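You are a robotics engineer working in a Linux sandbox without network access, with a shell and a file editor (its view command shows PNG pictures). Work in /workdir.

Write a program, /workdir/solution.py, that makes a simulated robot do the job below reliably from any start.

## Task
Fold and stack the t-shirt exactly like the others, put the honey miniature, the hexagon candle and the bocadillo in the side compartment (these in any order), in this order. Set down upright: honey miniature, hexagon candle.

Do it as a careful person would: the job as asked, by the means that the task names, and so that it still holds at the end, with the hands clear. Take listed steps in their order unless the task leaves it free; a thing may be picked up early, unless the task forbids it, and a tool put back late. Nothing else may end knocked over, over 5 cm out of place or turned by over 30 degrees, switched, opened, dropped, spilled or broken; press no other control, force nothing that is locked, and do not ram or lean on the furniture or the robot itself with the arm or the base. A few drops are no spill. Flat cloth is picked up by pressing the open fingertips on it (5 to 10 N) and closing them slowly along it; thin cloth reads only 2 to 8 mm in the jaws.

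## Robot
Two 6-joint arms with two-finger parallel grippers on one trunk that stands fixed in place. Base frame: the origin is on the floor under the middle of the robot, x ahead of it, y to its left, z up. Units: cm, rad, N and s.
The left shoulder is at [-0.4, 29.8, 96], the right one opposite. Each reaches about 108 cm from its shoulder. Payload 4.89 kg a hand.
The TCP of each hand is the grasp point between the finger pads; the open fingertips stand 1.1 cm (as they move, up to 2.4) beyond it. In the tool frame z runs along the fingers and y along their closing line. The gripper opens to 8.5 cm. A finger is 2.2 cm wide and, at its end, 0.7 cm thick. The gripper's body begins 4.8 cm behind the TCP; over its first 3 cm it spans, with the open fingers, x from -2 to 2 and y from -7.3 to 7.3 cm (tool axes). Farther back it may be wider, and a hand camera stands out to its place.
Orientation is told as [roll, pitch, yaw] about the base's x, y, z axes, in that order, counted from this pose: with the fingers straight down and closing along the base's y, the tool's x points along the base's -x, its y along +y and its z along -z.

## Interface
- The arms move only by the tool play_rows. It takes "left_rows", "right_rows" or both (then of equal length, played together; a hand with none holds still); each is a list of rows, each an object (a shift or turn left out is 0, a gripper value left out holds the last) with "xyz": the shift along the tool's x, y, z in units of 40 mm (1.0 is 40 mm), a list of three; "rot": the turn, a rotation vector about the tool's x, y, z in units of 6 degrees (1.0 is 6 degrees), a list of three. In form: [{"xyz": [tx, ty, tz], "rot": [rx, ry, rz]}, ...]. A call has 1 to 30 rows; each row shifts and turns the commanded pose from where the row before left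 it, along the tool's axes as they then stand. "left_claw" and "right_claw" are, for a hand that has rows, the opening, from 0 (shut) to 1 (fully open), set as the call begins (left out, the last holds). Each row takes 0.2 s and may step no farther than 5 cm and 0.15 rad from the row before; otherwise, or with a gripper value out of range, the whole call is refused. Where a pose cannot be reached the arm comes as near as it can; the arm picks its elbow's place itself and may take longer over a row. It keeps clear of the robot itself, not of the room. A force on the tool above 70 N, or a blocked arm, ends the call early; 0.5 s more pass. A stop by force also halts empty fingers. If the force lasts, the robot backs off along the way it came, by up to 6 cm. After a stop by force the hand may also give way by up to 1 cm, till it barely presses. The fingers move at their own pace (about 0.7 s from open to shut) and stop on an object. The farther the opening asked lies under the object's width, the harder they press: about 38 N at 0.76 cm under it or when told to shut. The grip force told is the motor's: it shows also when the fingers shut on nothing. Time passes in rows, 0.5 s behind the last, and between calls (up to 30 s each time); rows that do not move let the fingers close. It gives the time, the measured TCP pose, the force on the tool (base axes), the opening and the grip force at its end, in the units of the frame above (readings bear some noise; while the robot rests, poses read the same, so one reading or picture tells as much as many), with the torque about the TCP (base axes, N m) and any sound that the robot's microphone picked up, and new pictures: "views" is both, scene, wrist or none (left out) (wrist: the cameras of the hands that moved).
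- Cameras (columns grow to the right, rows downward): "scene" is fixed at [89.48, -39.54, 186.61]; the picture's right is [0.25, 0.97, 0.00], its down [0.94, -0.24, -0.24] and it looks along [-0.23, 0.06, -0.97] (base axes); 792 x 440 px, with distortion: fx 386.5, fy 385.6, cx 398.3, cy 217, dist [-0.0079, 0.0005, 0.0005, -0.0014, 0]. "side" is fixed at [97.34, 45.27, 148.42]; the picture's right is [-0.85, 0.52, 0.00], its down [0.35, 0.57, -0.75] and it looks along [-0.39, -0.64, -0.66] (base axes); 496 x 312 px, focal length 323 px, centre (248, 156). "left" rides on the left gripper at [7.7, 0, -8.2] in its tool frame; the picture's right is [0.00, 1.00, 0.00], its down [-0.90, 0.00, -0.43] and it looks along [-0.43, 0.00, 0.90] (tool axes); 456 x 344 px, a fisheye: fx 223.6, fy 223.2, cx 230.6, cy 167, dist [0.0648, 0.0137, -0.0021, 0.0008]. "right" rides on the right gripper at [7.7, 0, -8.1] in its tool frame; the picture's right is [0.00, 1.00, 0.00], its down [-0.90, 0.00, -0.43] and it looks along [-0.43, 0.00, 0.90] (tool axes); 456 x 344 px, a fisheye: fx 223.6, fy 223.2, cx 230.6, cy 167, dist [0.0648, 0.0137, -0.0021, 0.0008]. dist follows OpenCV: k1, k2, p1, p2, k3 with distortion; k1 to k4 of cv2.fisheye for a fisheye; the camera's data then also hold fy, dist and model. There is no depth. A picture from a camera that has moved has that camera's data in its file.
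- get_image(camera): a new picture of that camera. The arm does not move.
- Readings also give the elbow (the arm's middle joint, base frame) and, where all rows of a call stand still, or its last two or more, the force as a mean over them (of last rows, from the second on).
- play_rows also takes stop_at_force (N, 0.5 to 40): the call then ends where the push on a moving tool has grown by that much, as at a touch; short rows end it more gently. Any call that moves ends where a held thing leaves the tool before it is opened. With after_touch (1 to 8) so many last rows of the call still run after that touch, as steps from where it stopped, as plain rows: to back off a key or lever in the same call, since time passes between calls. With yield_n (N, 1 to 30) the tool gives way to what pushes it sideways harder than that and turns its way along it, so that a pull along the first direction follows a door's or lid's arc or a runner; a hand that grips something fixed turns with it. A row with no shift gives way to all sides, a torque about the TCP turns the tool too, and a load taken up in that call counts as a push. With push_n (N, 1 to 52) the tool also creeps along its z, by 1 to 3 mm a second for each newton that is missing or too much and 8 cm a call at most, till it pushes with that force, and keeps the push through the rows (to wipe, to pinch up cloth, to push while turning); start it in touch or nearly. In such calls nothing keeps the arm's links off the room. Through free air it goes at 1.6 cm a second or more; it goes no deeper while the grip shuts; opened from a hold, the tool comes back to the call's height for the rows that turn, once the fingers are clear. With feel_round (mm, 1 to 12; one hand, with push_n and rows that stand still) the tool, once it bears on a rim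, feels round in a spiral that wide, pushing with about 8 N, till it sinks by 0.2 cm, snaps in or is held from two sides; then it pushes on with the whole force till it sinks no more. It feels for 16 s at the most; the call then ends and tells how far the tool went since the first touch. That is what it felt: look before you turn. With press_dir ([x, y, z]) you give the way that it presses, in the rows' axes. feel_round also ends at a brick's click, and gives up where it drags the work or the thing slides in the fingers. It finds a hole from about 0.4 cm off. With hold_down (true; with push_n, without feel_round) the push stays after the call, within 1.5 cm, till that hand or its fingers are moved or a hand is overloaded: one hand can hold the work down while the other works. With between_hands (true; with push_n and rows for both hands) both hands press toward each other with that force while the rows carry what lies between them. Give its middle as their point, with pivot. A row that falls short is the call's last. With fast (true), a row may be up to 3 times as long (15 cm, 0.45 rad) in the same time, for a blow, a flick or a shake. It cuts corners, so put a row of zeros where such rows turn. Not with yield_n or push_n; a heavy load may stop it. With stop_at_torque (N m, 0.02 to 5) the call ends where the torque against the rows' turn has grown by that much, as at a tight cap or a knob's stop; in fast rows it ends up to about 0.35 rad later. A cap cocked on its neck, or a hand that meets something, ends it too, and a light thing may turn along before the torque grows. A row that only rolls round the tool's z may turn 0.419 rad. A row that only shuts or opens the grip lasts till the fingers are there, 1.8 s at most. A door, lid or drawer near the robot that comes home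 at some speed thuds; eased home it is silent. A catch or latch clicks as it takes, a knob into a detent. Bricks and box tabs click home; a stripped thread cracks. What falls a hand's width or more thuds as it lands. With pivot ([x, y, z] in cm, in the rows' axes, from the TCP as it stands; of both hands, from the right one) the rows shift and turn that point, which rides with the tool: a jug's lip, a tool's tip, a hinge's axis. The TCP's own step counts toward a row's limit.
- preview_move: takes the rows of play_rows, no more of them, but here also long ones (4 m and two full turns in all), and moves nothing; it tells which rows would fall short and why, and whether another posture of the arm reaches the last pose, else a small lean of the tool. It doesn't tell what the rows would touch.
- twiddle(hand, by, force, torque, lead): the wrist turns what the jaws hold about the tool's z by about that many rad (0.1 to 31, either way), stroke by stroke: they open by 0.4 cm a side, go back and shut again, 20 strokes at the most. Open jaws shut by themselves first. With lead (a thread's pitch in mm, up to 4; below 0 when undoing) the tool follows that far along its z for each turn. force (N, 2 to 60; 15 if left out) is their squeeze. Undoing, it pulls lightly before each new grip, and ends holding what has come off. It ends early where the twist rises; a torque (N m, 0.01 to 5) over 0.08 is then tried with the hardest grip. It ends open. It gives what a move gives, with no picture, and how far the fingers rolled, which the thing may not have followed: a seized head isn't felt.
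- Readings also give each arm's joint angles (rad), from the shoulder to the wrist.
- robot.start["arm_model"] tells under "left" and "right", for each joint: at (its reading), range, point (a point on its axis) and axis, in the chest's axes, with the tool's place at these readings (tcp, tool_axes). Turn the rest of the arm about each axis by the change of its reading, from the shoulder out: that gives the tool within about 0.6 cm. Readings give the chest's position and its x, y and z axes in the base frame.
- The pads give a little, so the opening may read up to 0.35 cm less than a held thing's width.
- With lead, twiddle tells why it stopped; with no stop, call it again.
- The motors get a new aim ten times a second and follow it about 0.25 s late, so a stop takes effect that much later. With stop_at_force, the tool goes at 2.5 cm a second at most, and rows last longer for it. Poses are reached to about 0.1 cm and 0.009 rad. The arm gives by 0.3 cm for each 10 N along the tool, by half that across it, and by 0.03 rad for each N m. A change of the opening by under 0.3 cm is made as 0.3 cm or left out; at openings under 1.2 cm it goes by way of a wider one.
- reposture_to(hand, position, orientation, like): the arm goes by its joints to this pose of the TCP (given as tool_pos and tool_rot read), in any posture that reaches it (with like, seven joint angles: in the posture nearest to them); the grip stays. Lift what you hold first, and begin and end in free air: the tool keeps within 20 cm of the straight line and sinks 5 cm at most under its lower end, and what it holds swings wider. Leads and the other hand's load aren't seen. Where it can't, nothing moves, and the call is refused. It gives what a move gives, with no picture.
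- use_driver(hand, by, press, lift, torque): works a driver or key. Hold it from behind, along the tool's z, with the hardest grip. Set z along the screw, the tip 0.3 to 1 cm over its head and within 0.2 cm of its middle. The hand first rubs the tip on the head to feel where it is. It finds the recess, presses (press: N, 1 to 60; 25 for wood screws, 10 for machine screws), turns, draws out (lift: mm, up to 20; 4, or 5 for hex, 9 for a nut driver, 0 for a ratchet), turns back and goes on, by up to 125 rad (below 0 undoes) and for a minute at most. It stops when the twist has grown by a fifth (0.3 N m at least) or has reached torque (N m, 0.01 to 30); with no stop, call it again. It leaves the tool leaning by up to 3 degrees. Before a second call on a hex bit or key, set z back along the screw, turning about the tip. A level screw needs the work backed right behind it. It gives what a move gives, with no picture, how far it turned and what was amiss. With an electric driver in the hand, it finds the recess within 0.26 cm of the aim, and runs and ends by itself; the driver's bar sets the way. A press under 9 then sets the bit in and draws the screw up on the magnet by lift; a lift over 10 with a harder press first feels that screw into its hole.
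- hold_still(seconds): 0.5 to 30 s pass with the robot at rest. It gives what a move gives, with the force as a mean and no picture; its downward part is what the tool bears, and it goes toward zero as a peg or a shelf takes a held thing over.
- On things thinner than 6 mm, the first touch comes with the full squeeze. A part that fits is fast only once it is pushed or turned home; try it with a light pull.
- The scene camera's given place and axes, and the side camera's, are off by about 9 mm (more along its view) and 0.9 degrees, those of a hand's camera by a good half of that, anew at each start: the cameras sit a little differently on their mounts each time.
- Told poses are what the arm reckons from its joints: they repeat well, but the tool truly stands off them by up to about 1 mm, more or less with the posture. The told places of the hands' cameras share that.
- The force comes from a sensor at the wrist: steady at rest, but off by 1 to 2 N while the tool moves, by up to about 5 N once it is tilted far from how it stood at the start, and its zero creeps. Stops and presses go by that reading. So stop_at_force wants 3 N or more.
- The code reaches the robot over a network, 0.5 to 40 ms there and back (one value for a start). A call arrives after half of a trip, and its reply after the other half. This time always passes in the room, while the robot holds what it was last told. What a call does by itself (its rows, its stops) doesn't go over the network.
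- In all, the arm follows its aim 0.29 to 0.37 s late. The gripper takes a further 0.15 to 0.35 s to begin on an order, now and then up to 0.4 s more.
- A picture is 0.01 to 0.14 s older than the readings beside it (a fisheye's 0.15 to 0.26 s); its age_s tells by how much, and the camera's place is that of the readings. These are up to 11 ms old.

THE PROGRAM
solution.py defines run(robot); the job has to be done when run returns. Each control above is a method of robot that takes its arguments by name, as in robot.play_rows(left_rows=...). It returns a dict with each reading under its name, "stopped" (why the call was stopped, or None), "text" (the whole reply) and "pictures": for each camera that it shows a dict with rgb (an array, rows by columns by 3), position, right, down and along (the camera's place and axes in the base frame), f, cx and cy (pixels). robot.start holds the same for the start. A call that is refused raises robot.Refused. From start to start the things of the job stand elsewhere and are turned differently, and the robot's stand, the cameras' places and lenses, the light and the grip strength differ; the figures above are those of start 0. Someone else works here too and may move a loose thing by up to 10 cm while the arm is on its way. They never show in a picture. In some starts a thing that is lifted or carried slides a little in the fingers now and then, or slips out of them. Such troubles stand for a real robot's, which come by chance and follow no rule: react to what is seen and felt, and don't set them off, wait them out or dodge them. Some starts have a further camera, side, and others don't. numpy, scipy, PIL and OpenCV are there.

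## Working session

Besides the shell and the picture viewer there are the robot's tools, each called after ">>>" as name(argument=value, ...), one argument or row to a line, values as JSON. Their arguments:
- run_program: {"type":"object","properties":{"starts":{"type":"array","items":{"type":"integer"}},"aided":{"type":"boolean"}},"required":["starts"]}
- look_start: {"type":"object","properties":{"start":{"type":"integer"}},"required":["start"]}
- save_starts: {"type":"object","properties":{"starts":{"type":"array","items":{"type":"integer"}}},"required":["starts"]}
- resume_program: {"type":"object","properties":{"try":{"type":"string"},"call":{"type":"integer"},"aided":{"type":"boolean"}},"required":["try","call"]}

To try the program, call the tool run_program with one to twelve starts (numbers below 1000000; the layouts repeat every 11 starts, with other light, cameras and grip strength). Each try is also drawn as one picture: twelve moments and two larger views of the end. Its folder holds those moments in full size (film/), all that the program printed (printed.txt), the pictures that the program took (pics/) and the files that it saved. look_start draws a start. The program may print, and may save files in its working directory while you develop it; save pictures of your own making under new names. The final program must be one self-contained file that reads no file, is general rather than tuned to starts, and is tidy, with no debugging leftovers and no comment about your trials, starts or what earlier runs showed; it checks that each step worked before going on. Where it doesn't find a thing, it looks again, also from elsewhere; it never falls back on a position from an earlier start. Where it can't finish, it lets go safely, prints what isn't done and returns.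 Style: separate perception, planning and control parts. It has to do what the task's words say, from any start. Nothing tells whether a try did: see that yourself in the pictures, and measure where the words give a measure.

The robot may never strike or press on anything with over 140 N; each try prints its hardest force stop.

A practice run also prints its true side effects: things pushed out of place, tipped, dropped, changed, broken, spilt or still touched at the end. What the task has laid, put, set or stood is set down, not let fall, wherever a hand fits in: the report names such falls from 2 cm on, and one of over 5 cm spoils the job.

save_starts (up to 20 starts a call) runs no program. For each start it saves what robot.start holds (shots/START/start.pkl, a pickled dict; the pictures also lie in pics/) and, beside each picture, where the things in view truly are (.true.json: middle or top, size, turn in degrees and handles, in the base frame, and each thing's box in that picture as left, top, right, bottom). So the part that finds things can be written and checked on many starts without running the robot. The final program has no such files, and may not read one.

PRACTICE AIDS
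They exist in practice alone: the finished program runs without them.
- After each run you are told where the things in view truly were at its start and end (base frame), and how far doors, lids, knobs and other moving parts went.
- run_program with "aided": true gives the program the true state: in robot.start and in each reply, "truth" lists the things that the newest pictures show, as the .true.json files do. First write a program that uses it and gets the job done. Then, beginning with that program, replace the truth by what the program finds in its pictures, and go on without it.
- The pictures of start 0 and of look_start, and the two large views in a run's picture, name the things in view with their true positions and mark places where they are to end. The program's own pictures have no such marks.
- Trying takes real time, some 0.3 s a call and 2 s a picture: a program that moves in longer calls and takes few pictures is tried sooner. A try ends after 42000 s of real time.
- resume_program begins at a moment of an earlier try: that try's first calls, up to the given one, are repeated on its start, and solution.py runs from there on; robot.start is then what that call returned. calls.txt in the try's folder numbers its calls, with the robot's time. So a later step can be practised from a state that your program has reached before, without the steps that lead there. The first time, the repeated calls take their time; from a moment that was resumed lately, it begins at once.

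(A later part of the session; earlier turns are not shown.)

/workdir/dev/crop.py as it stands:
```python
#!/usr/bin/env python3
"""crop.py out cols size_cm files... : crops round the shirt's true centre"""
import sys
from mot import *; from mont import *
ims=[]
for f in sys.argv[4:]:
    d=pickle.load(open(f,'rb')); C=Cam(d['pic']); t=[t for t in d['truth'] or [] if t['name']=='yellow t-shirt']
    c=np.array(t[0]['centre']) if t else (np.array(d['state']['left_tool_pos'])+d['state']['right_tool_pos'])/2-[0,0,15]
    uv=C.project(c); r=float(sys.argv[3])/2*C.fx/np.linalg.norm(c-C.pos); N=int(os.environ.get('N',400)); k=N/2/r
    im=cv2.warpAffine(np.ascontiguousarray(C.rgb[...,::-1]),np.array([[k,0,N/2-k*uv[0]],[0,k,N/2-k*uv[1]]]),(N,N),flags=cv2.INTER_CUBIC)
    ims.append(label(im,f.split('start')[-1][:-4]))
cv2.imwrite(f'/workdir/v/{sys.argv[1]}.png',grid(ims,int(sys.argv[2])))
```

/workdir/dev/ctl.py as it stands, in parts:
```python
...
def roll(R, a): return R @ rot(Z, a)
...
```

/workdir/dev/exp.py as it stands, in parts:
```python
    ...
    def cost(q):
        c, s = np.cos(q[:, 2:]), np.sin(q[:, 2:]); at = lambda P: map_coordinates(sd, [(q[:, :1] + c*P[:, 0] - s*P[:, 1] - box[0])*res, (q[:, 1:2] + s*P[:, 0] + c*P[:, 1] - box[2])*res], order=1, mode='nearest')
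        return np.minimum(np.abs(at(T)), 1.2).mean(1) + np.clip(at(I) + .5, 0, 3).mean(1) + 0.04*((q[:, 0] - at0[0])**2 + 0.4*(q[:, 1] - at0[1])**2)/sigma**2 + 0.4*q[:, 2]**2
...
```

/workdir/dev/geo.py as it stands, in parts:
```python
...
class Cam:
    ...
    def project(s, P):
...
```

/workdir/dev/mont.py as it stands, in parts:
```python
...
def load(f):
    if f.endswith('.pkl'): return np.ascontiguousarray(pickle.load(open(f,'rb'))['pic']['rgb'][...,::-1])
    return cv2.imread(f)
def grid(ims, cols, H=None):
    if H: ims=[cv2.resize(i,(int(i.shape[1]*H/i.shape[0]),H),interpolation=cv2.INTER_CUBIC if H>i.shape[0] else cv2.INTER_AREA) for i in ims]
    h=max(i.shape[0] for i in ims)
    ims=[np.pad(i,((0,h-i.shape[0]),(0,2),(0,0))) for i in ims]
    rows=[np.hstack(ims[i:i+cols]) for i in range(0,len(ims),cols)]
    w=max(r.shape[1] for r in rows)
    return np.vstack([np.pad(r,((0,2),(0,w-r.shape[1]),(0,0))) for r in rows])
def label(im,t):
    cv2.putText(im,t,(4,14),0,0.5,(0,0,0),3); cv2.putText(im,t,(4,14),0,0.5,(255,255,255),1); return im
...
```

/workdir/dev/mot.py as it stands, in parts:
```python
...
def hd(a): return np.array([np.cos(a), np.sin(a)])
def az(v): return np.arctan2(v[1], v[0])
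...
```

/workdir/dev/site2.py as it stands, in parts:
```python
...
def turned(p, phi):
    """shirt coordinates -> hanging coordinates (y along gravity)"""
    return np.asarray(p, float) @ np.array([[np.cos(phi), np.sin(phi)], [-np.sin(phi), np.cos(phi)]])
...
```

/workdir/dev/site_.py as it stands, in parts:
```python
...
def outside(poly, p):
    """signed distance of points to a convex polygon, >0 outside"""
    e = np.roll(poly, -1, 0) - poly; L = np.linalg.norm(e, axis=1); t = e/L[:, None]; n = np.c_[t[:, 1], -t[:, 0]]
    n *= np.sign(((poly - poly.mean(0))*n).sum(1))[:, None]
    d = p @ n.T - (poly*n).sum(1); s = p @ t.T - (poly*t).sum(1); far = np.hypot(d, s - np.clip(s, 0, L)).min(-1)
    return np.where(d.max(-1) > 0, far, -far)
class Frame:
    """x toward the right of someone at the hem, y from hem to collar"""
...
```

View /workdir/v/a.png

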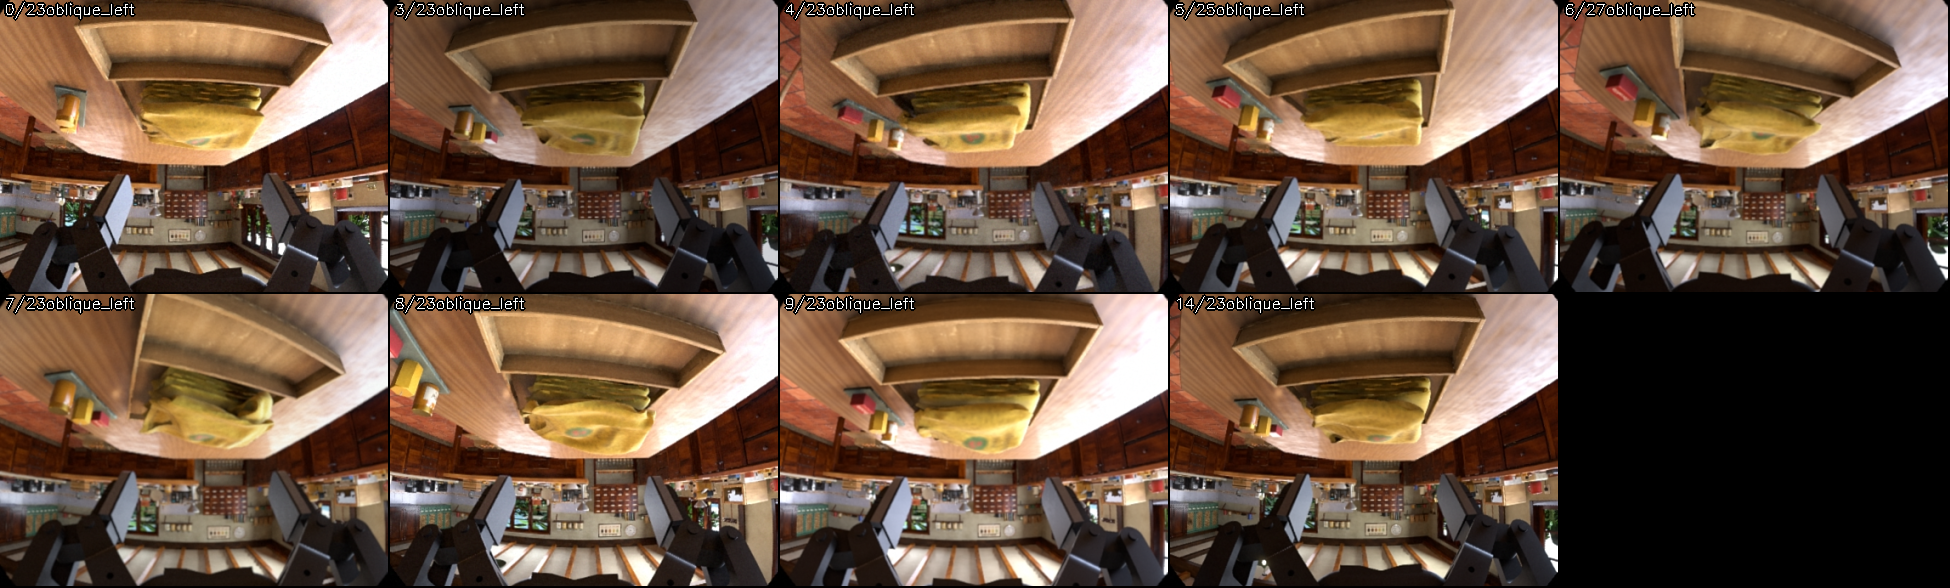

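```bash
cd /workdir/dev; N=330 python crop.py a 6 48 $(for s in 0 3 5 9; do ls ../runs/011_start$s/*_side.pkl 2>/dev/null| grep -E '[0-9](sh|v|a|z|y|done)_'; done); ls ../runs/011_start*/*done_side.pkl | wc -l
```

```text
9
```

View /workdir/v/a.png

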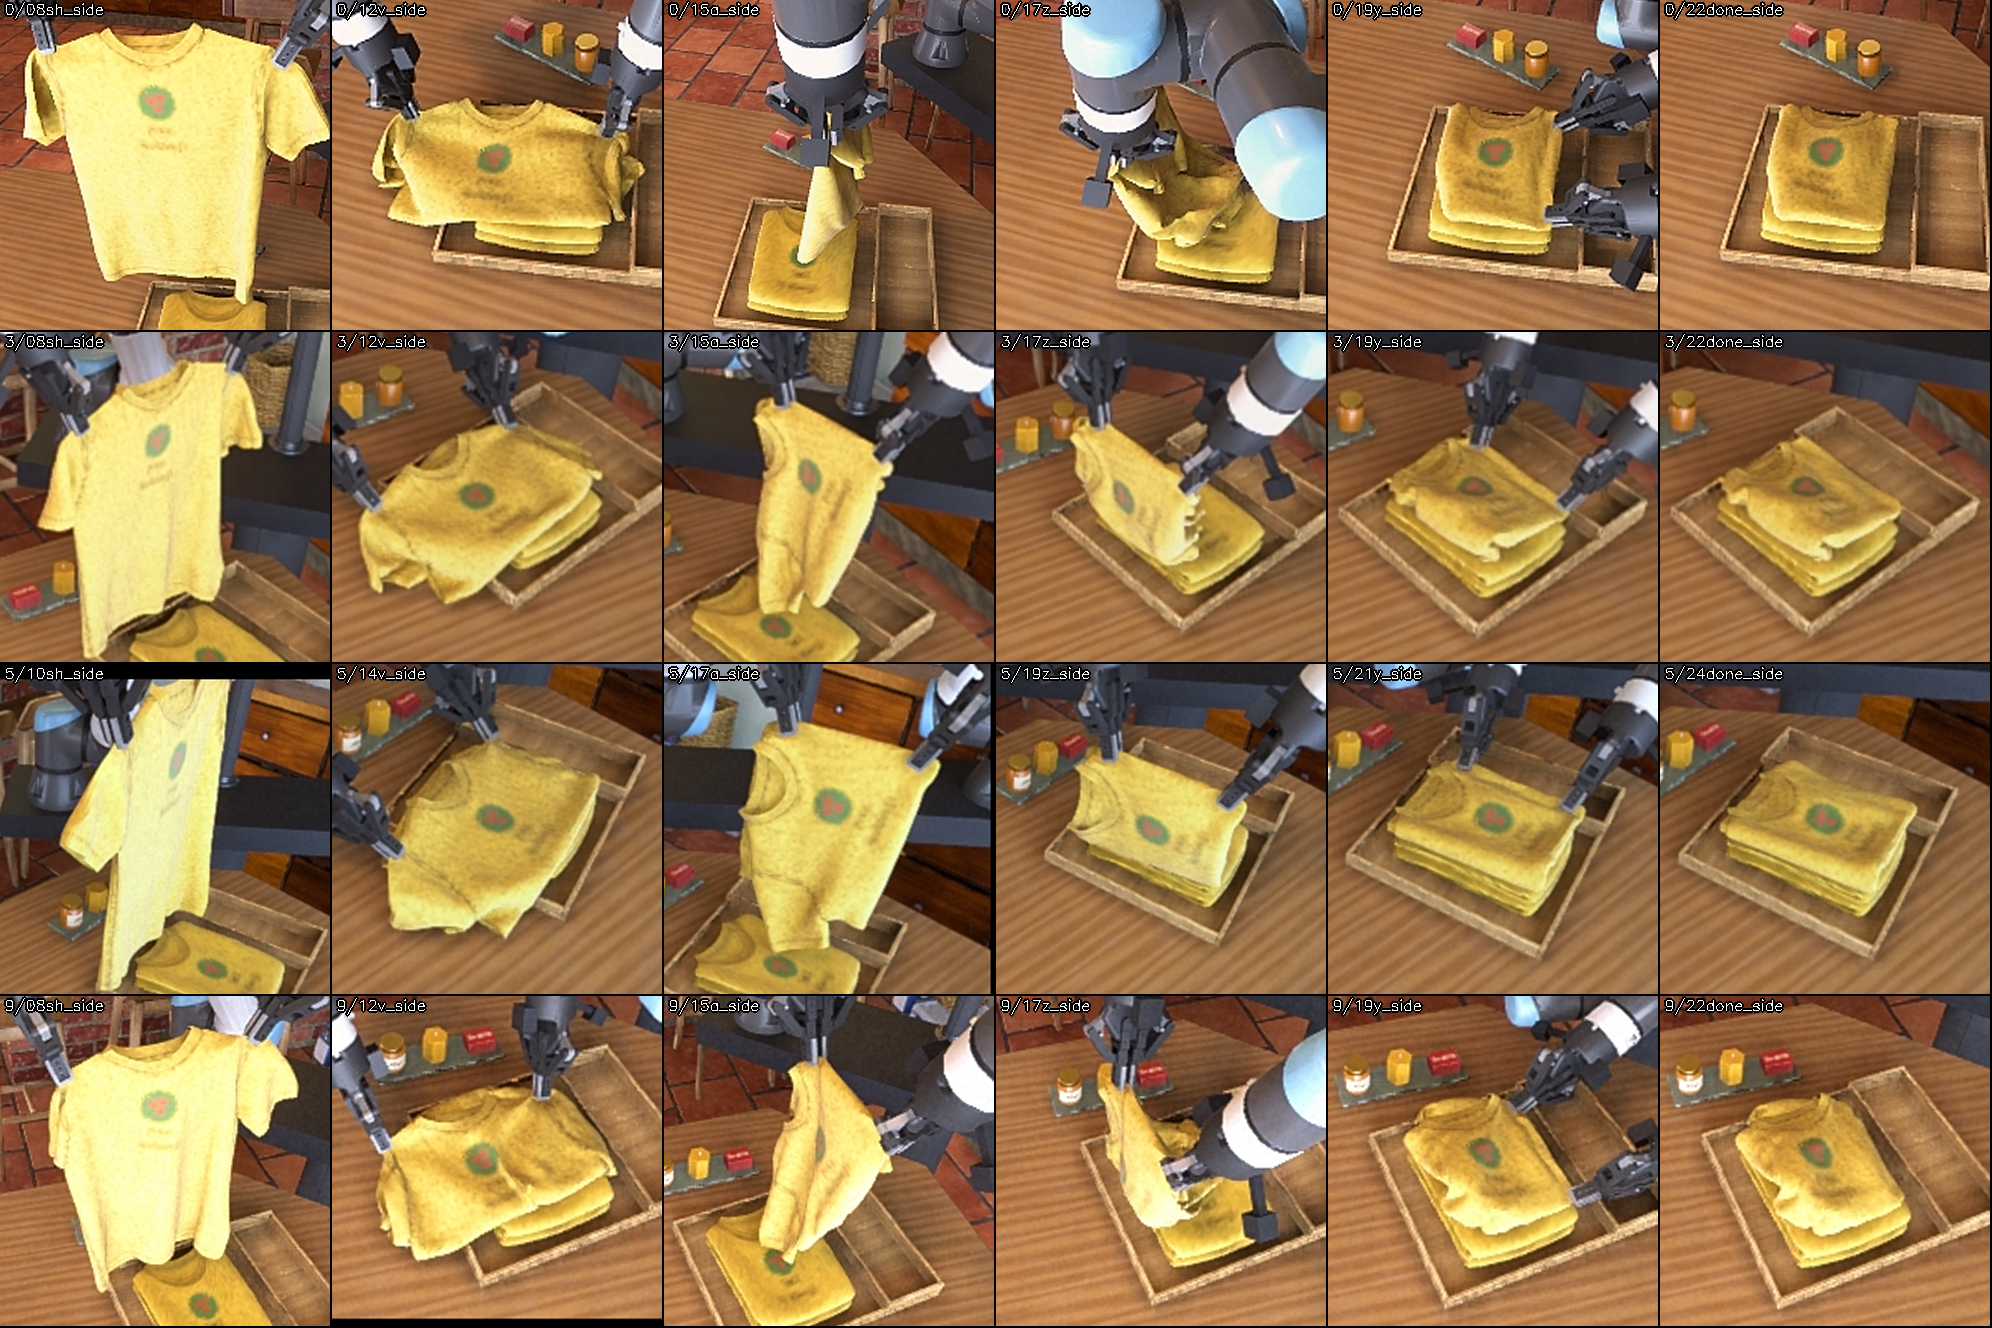

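```bash
cd /workdir/dev
cp exp.py exp11.py; cat > t18.py <<'E'
from mot import *; from mont import *; import glob
ims=[]
for run in ('010','011'):
  for dd in sorted(glob.glob(f'../runs/{run}_start*')):
    fs=sorted(glob.glob(dd+'/*hang_left.pkl')); d=pickle.load(open(fs[1],'rb')); t=[t for t in d['truth'] if t['name']=='yellow t-shirt'][0]; k=np.array(t['own_corners'])
    print(dd[8:], len(fs)//2, k[1]-k[3], k[2]-k[1], k[0]-k[1])
for f in sorted(glob.glob('../runs/011_start1/*hang*'))[:2]+sorted(glob.glob('../runs/011_start6/*hang*'))[:2]+sorted(glob.glob('../runs/011_start5/*hang*'))[:2]+sorted(glob.glob('../runs/011_start8/*hang*'))[:2]:
    d=pickle.load(open(f,'rb')); C=Cam(d['pic']); t=[t for t in d['truth'] if t['name']=='yellow t-shirt'][0]; k=np.array(t['own_corners']); e=np.r_[hd(az(k[1]-C.pos)-np.pi/2),0]
    U,Z=np.meshgrid(np.arange(-14,14,1/14),np.arange(18,-5,-1/14)); uv=C.project(k[1]+U[...,None]*e+Z[...,None]*[0,0,1]).astype(np.float32)
    im=np.ascontiguousarray(cv2.remap(C.rgb,uv[...,0],uv[...,1],cv2.INTER_CUBIC)[...,::-1]); cv2.circle(im,(196,252),3,(0,0,255),-1)
    for sg in (1,-1): cv2.rectangle(im,(int(196+sg*3.25*14),int(252-1.2*14)),(int(196+sg*4*14),int(252-3.7*14)),(255,0,0),1)
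    ims.append(label(im,f[8:-4]))
cv2.imwrite('../v/a.png',grid(ims,4))
E
python t18.py
```

```text
010_start0 1 [  4.7  -0.7 -49.6] [-7.5  0.3  2. ] [-6.6 -5.  15.5]
010_start1 2 [  4.1   1.4 -50.4] [-7.8 -6.6  3.3] [-0.6 -0.1 15.3]
010_start12 2 [  3.8   0.9 -50.3] [-6.3 -3.3  2.8] [-5.3 -7.8 16. ]
010_start14 1 [  4.   -1.7 -49.5] [-11.9   3.7   1.8] [-3.   1.9 15.1]
010_start15 1 [  4.3  -0.1 -50. ] [-7.7 -1.8  2.4] [-4.9 -6.8 15.6]
010_start16 1 [  4.9  -1.  -50. ] [-10.8  -1.2   2.3] [-5.4 -5.7 15.4]
010_start17 1 [  5.2   0.6 -48.5] [-10.6  -2.    1.4] [-3.5 -6.4 15.3]
010_start3 1 [  4.3  -2.4 -49.4] [-11.3   5.    1.7] [-5.3  4.7 15.1]
010_start4 1 [  3.8  -0.9 -49.8] [-6.4 -0.7  2.2] [-7.9 -5.4 15.9]
010_start5 1 [  4.5  -0.1 -50.4] [-6.8 -1.3  2.6] [-8.  -5.6 16. ]
010_start6 1 [  5.1   1.5 -48.2] [-11.6   0.2   1. ] [-3.2 -6.7 15.1]
010_start9 1 [  4.7  -0.3 -49.7] [-6.6 -0.5  1.9] [-8.1 -3.7 15.6]
011_start0 1 [  4.8  -0.5 -49.7] [-8.3 -0.1  2. ] [-6.3 -5.6 15.6]
011_start1 3 [  3.8  -1.3 -50.4] [-6.6  0.1  2.2] [-8.7 -1.9 15.8]
011_start10 1 [  4.   -0.5 -49.3] [-12.3   0.6   2.2] [-3.7  1.4 15.1]
011_start14 1 [  3.   -1.6 -49.5] [-10.1   4.    1.9] [-7.  -2.1 15.8]
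011_start20 1 [  4.7  -0.6 -49.5] [-6.6  0.   1.8] [-8.3 -3.3 15.6]
011_start3 1 [  4.5   0.  -49.1] [-6.  -1.3  1.6] [-8.1 -4.1 15.9]
011_start4 1 [  4.   -1.  -49.9] [-7.1 -0.4  2.3] [-6.6 -5.5 15.5]
011_start5 2 [  4.3  -0.7 -50.3] [-6.6 -0.4  2.5] [-9.4 -3.5 16.2]
011_start6 3 [  3.2   2.4 -48.8] [-4.1 -5.2  1.9] [-0.3 -8.7 15.7]
011_start7 1 [  3.9   0.  -50.2] [-6.3 -1.5  2.6] [-6.4 -6.6 15.8]
011_start8 1 [ -0.7   1.6 -50. ] [-1.9 -5.   2.9] [ 2.  -5.3 15.2]
011_start9 1 [  4.6  -0.4 -49.7] [-6.9 -0.1  2. ] [-7.3 -3.7 15.6]
```

View /workdir/v/a.png

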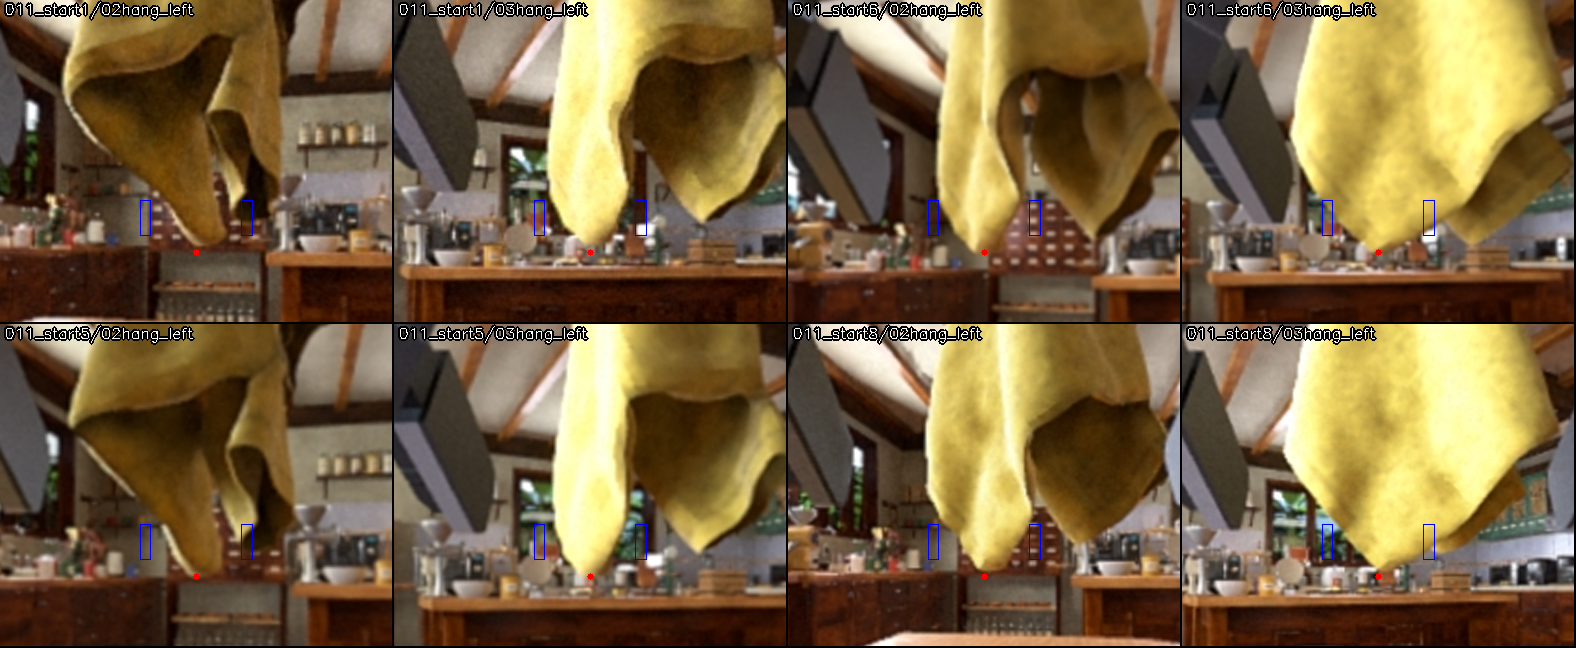

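```bash
cd /workdir/dev; python -c "
from site2 import *
for L,d in pickle.load(open('layouts.pkl','rb')).items():
    if L in (1,2,10): print(L,{k:v for k,v in d.items()})
"; cat > site3.py <<'E'
from site2 import *
def up_site(d, tilt=5, lo=140):
    phi = np.radians(38.7 - tilt)
    R, L = (-23, 33), (15, 2); pin = (-13.5, 39.5), (13.5, 39.5)
    G = np.stack(np.meshgrid(np.arange(0, 160, 1.), np.arange(-130, 130, 1.), indexing='ij'), -1)
    field = {k: outside(d[k], G) for k in ('table', 'hamper', 'board')}
    X, Y, A = np.meshgrid(np.arange(25, 105, 1.), np.arange(-80, 60, 1.), np.radians(np.arange(lo, 261, 4)), indexing='ij')
    c = np.stack([X, Y], -1).reshape(-1, 2); A = A.ravel(); keep = (outside(d['table'], c) < 0) & (outside(d['hamper'], c) > 0); c, A = c[keep], A[keep]
    ey = np.c_[np.cos(A), np.sin(A)]; ex = np.c_[ey[:, 1], -ey[:, 0]]
    W = lambda p: c + p[0]*ex + (p[1] - 41)*ey
    at = lambda k, p: map_coordinates(field[k], (W(p) + [0, 130]).T, order=1, mode='nearest')
    top = [(-24, 32), (-19, 36), (-13, 40), (-5, 44), (5, 44), (13, 40), (19, 36), (24, 32)]
    m = {}
    for p in pin: m['ham', p] = at('hamper', p) - 3.5; m['tab', p] = -at('table', p) - 3
    for p in [(0, 43), (7, 42), (-7, 42)]: m['ham', p] = at('hamper', p); m['tab', p] = -at('table', p)
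    for p in top: m['board', p] = at('board', p) - 2.5
    for h, p, r in [('right', R, 104), ('left', L, 108), ('right', pin[0], 100), ('left', pin[1], 100)]: m['reach', p] = r - np.linalg.norm(W(p) - BASE[h][:2], axis=1)
    dn = np.array([-np.sin(phi), np.cos(phi)])*-1; dn = -turned((0, 1), -phi)
    m['reach L0', 0] = 110 - np.linalg.norm(W(L - dn*29) - BASE['left'][:2], axis=1)
    m['near R0', 0] = np.linalg.norm(W(R - dn*29) - BASE['right'][:2], axis=1) - 30
    M = np.array(list(m.values())); cost = np.exp(-np.clip(M, -30, 30)/1.5).sum(0); i = cost.argmin()
    F = Frame(W((0, 0))[i], A[i]); return F, [(k, round(M[j, i], 1)) for j, k in sorted(enumerate(m), key=lambda t: M[t[0], i])[:3]]
if __name__ == '__main__':
    import cv2; from mont import *
    ims = []
    for L, d in pickle.load(open('layouts.pkl', 'rb')).items():
        f = lambda p: (np.array(p)[..., :2] - d['o']) @ d['A'].T; g = lambda p: np.round(np.stack([(f(p)[..., 0] + 12)*3.2, (90 - f(p)[..., 1])*3.2], -1)).astype(int)
        im = np.full((310, 440, 3), 255, np.uint8); cv2.polylines(im, [g(d['table'])], True, (0, 0, 0), 2)
        for k in ('hamper', 'board'): cv2.fillPoly(im, [g(d[k])], (60, 100, 160))
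        for h, c in (('left', (0, 160, 0)), ('right', (200, 0, 0))): cv2.circle(im, tuple(g(BASE[h])), int(100*3.2), c, 1)
        F, m = up_site(d); print(L, round(np.degrees(F.a)), F((0, 41)), [(k, float(x)) for k, x in m])
        cv2.polylines(im, [g(F([[15, 2], [16, 25], [21, 25], [24.5, 32], [15, 40], [5, 44], [0, 42.5], [-5, 44], [-15, 40], [-24.5, 32]]))], True, (0, 0, 255), 2)
        for sg in (1, -1): cv2.circle(im, tuple(g(F((sg*13.5, 39.5)))), 4, (0, 0, 0), -1)
        ims.append(label(im, str(L)))
    cv2.imwrite('../v/a.png', grid(ims, 4))
E
python site3.py
```

```text
1 {'table': array([[ 25. , -25. ],
       [ 75.9, -75.9],
       [109.8, -75.9],
       [149.4, -36.3],
       [ 64.6,  48.6],
       [ 25. ,   9. ]]), 'hamper': array([[ 40. ,  -1.1],
       [ 58. , -32.3],
       [ 82.2, -18.3],
       [ 64.2,  12.9]]), 'board': array([[ 41.5, -29.8],
       [ 57.6, -44.8],
       [ 62.1, -40. ],
       [ 46. , -25. ]]), 'A': array([[ 0.7, -0.7],
       [ 0.7,  0.7]]), 'o': array([ 8., -8.])}
2 {'table': array([[ 59.,  63.],
       [ 59.,  -9.],
       [ 83., -33.],
       [139., -33.],
       [139.,  87.],
       [ 83.,  87.]]), 'hamper': array([[ 84. ,  76.2],
       [ 81.5,  40.3],
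       [109.4,  38.4],
       [111.9,  74.3]]), 'board': array([[71.7, 64.1],
       [70.2, 42.2],
       [76.7, 41.7],
       [78.2, 63.6]]), 'A': array([[ 0., -1.],
       [ 1.,  0.]]), 'o': array([59., 87.])}
10 {'table': array([[ 34. , -24. ],
       [ 84.9, -74.9],
       [118.8, -74.9],
       [158.4, -35.3],
       [ 73.6,  49.6],
       [ 34. ,  10. ]]), 'hamper': array([[ 52.1,  -1. ],
       [ 74.7, -29. ],
       [ 96.5, -11.4],
       [ 73.9,  16.6]]), 'board': array([[ 64.3, -29.6],
       [ 42.9, -24.3],
       [ 41.3, -30.6],
       [ 62.7, -35.9]]), 'A': array([[ 0.7, -0.7],
       [ 0.7,  0.7]]), 'o': array([17., -7.])}
0 228 [ 79. -39.] [(('reach', (13.5, 39.5)), 4.5), (('ham', (13.5, 39.5)), 4.6), (('board', (13, 40)), 5.9)]
1 208 [75. 15.] [(('ham', (-13.5, 39.5)), 7.9), (('tab', (13.5, 39.5)), 8.0), (('reach', (-23, 33)), 8.2)]
2 212 [78. -3.] [(('reach', (-23, 33)), 10.0), (('tab', (13.5, 39.5)), 10.1), (('reach', (15, 2)), 10.2)]
3 212 [75. 16.] [(('ham', (-13.5, 39.5)), 5.4), (('tab', (13.5, 39.5)), 6.0), (('reach', (-23, 33)), 6.2)]
4 224 [73.  6.] [(('reach', (-23, 33)), 7.9), (('ham', (-13.5, 39.5)), 8.3), (('tab', (13.5, 39.5)), 8.6)]
5 220 [71. 15.] [(('tab', (13.5, 39.5)), 7.0), (('reach', (-23, 33)), 7.2), (('ham', (-13.5, 39.5)), 7.3)]
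6 204 [77. 20.] [(('reach', (-23, 33)), 5.8), (('ham', (-13.5, 39.5)), 6.1), (('tab', (13.5, 39.5)), 7.0)]
7 140 [43.  4.] [(('ham', (-13.5, 39.5)), 7.1), (('tab', (-13.5, 39.5)), 7.5), (('board', (-24, 32)), 7.8)]
8 224 [73.  8.] [(('ham', (0, 43)), 5.9), (('tab', (13.5, 39.5)), 6.4), (('reach', (-23, 33)), 7.1)]
9 212 [75. 15.] [(('ham', (-13.5, 39.5)), 6.5), (('reach', (-23, 33)), 6.6), (('tab', (13.5, 39.5)), 7.4)]
10 140 [62. 24.] [(('ham', (-13.5, 39.5)), 5.7), (('tab', (13.5, 39.5)), 7.2), (('reach', (15, 2)), 7.4)]
```

View /workdir/v/a.png

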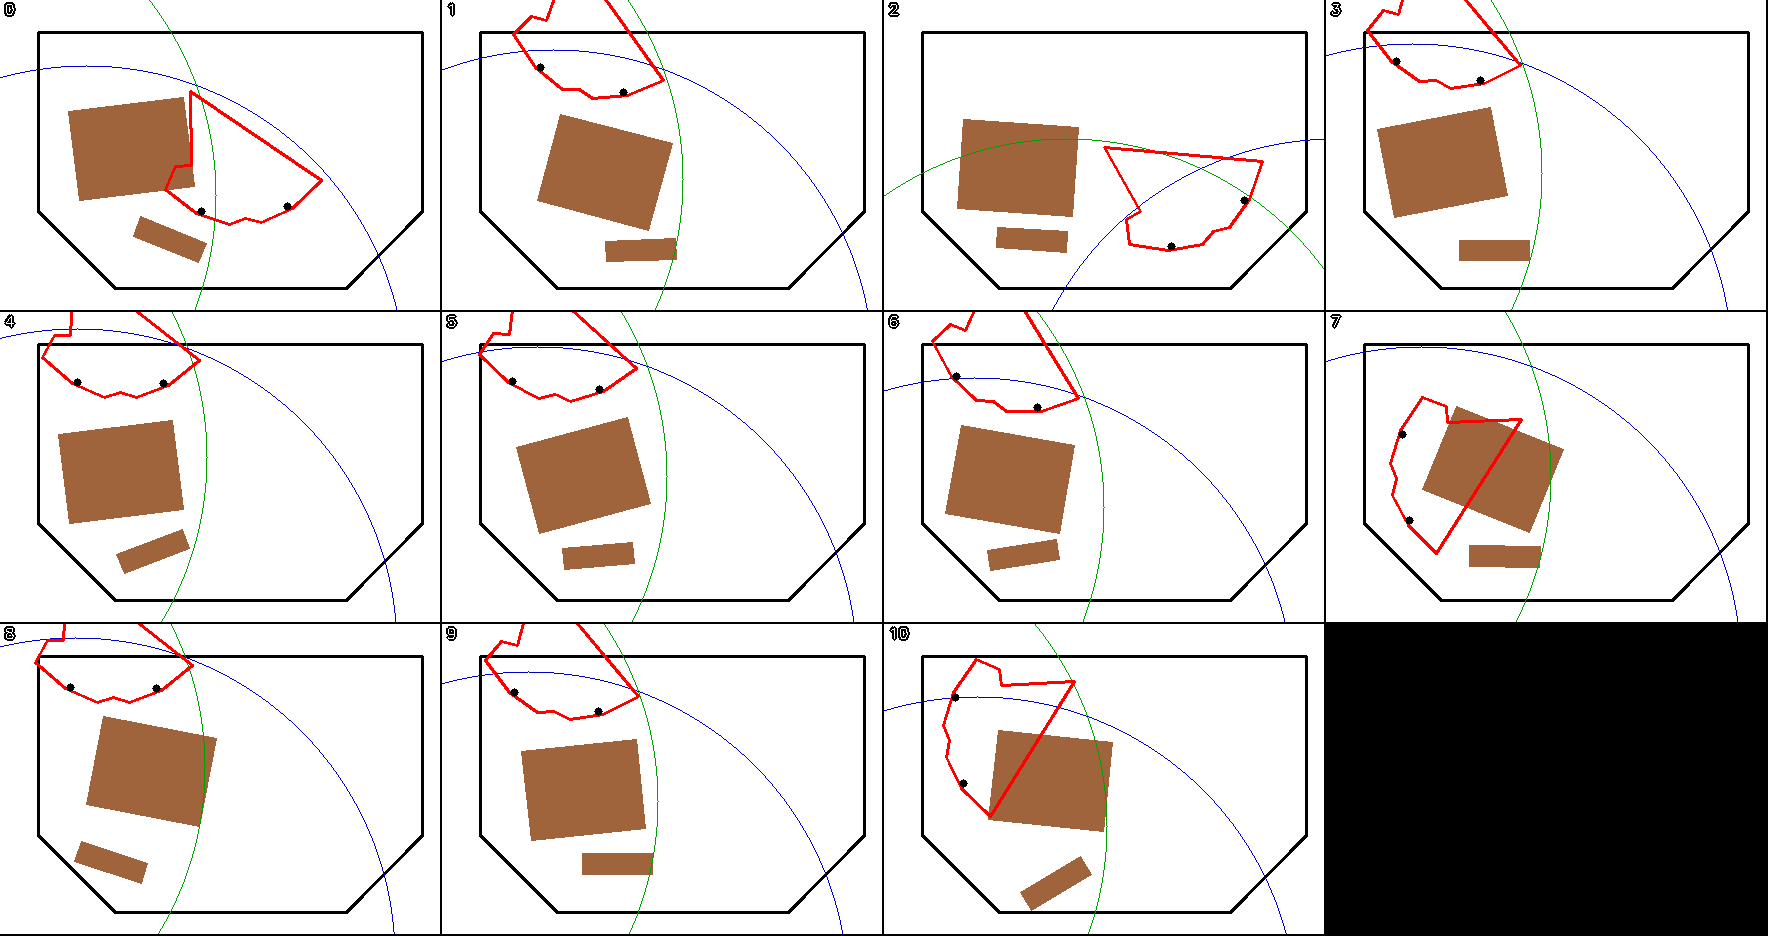

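```bash
cd /workdir; ls; ls dev; wc -l dev/*.py
```

```text
dev
pics
runs
shots
solution.py
start0
v
__pycache__
crop.py
ctl.py
exp.py
exp10.py
exp11.py
exp5.py
exp8.py
exp9.py
fake.py
geo.py
kin.py
layouts.pkl
mont.py
mot.py
raw.py
sheet.py
site2.py
site3.py
site_.py
t1.py
t10.py
t11.py
t12.py
t13.py
t14.py
t15.py
t16.py
t17.py
t18.py
t2.py
t3.py
t4.py
t5.py
t6.py
t7.py
t8.py
t9.py
    12 dev/crop.py
    98 dev/ctl.py
   177 dev/exp.py
   168 dev/exp10.py
   177 dev/exp11.py
    69 dev/exp5.py
   164 dev/exp8.py
   161 dev/exp9.py
    28 dev/fake.py
    50 dev/geo.py
    29 dev/kin.py
    21 dev/mont.py
   122 dev/mot.py
     6 dev/raw.py
    18 dev/sheet.py
    38 dev/site2.py
    35 dev/site3.py
    46 dev/site_.py
    15 dev/t1.py
     9 dev/t10.py
    10 dev/t11.py
    14 dev/t12.py
    11 dev/t13.py
    11 dev/t14.py
    16 dev/t15.py
     5 dev/t16.py
    10 dev/t17.py
    13 dev/t18.py
    11 dev/t2.py
    13 dev/t3.py
    44 dev/t4.py
    11 dev/t5.py
    25 dev/t6.py
    12 dev/t7.py
     8 dev/t8.py
    16 dev/t9.py
  1673 total
```

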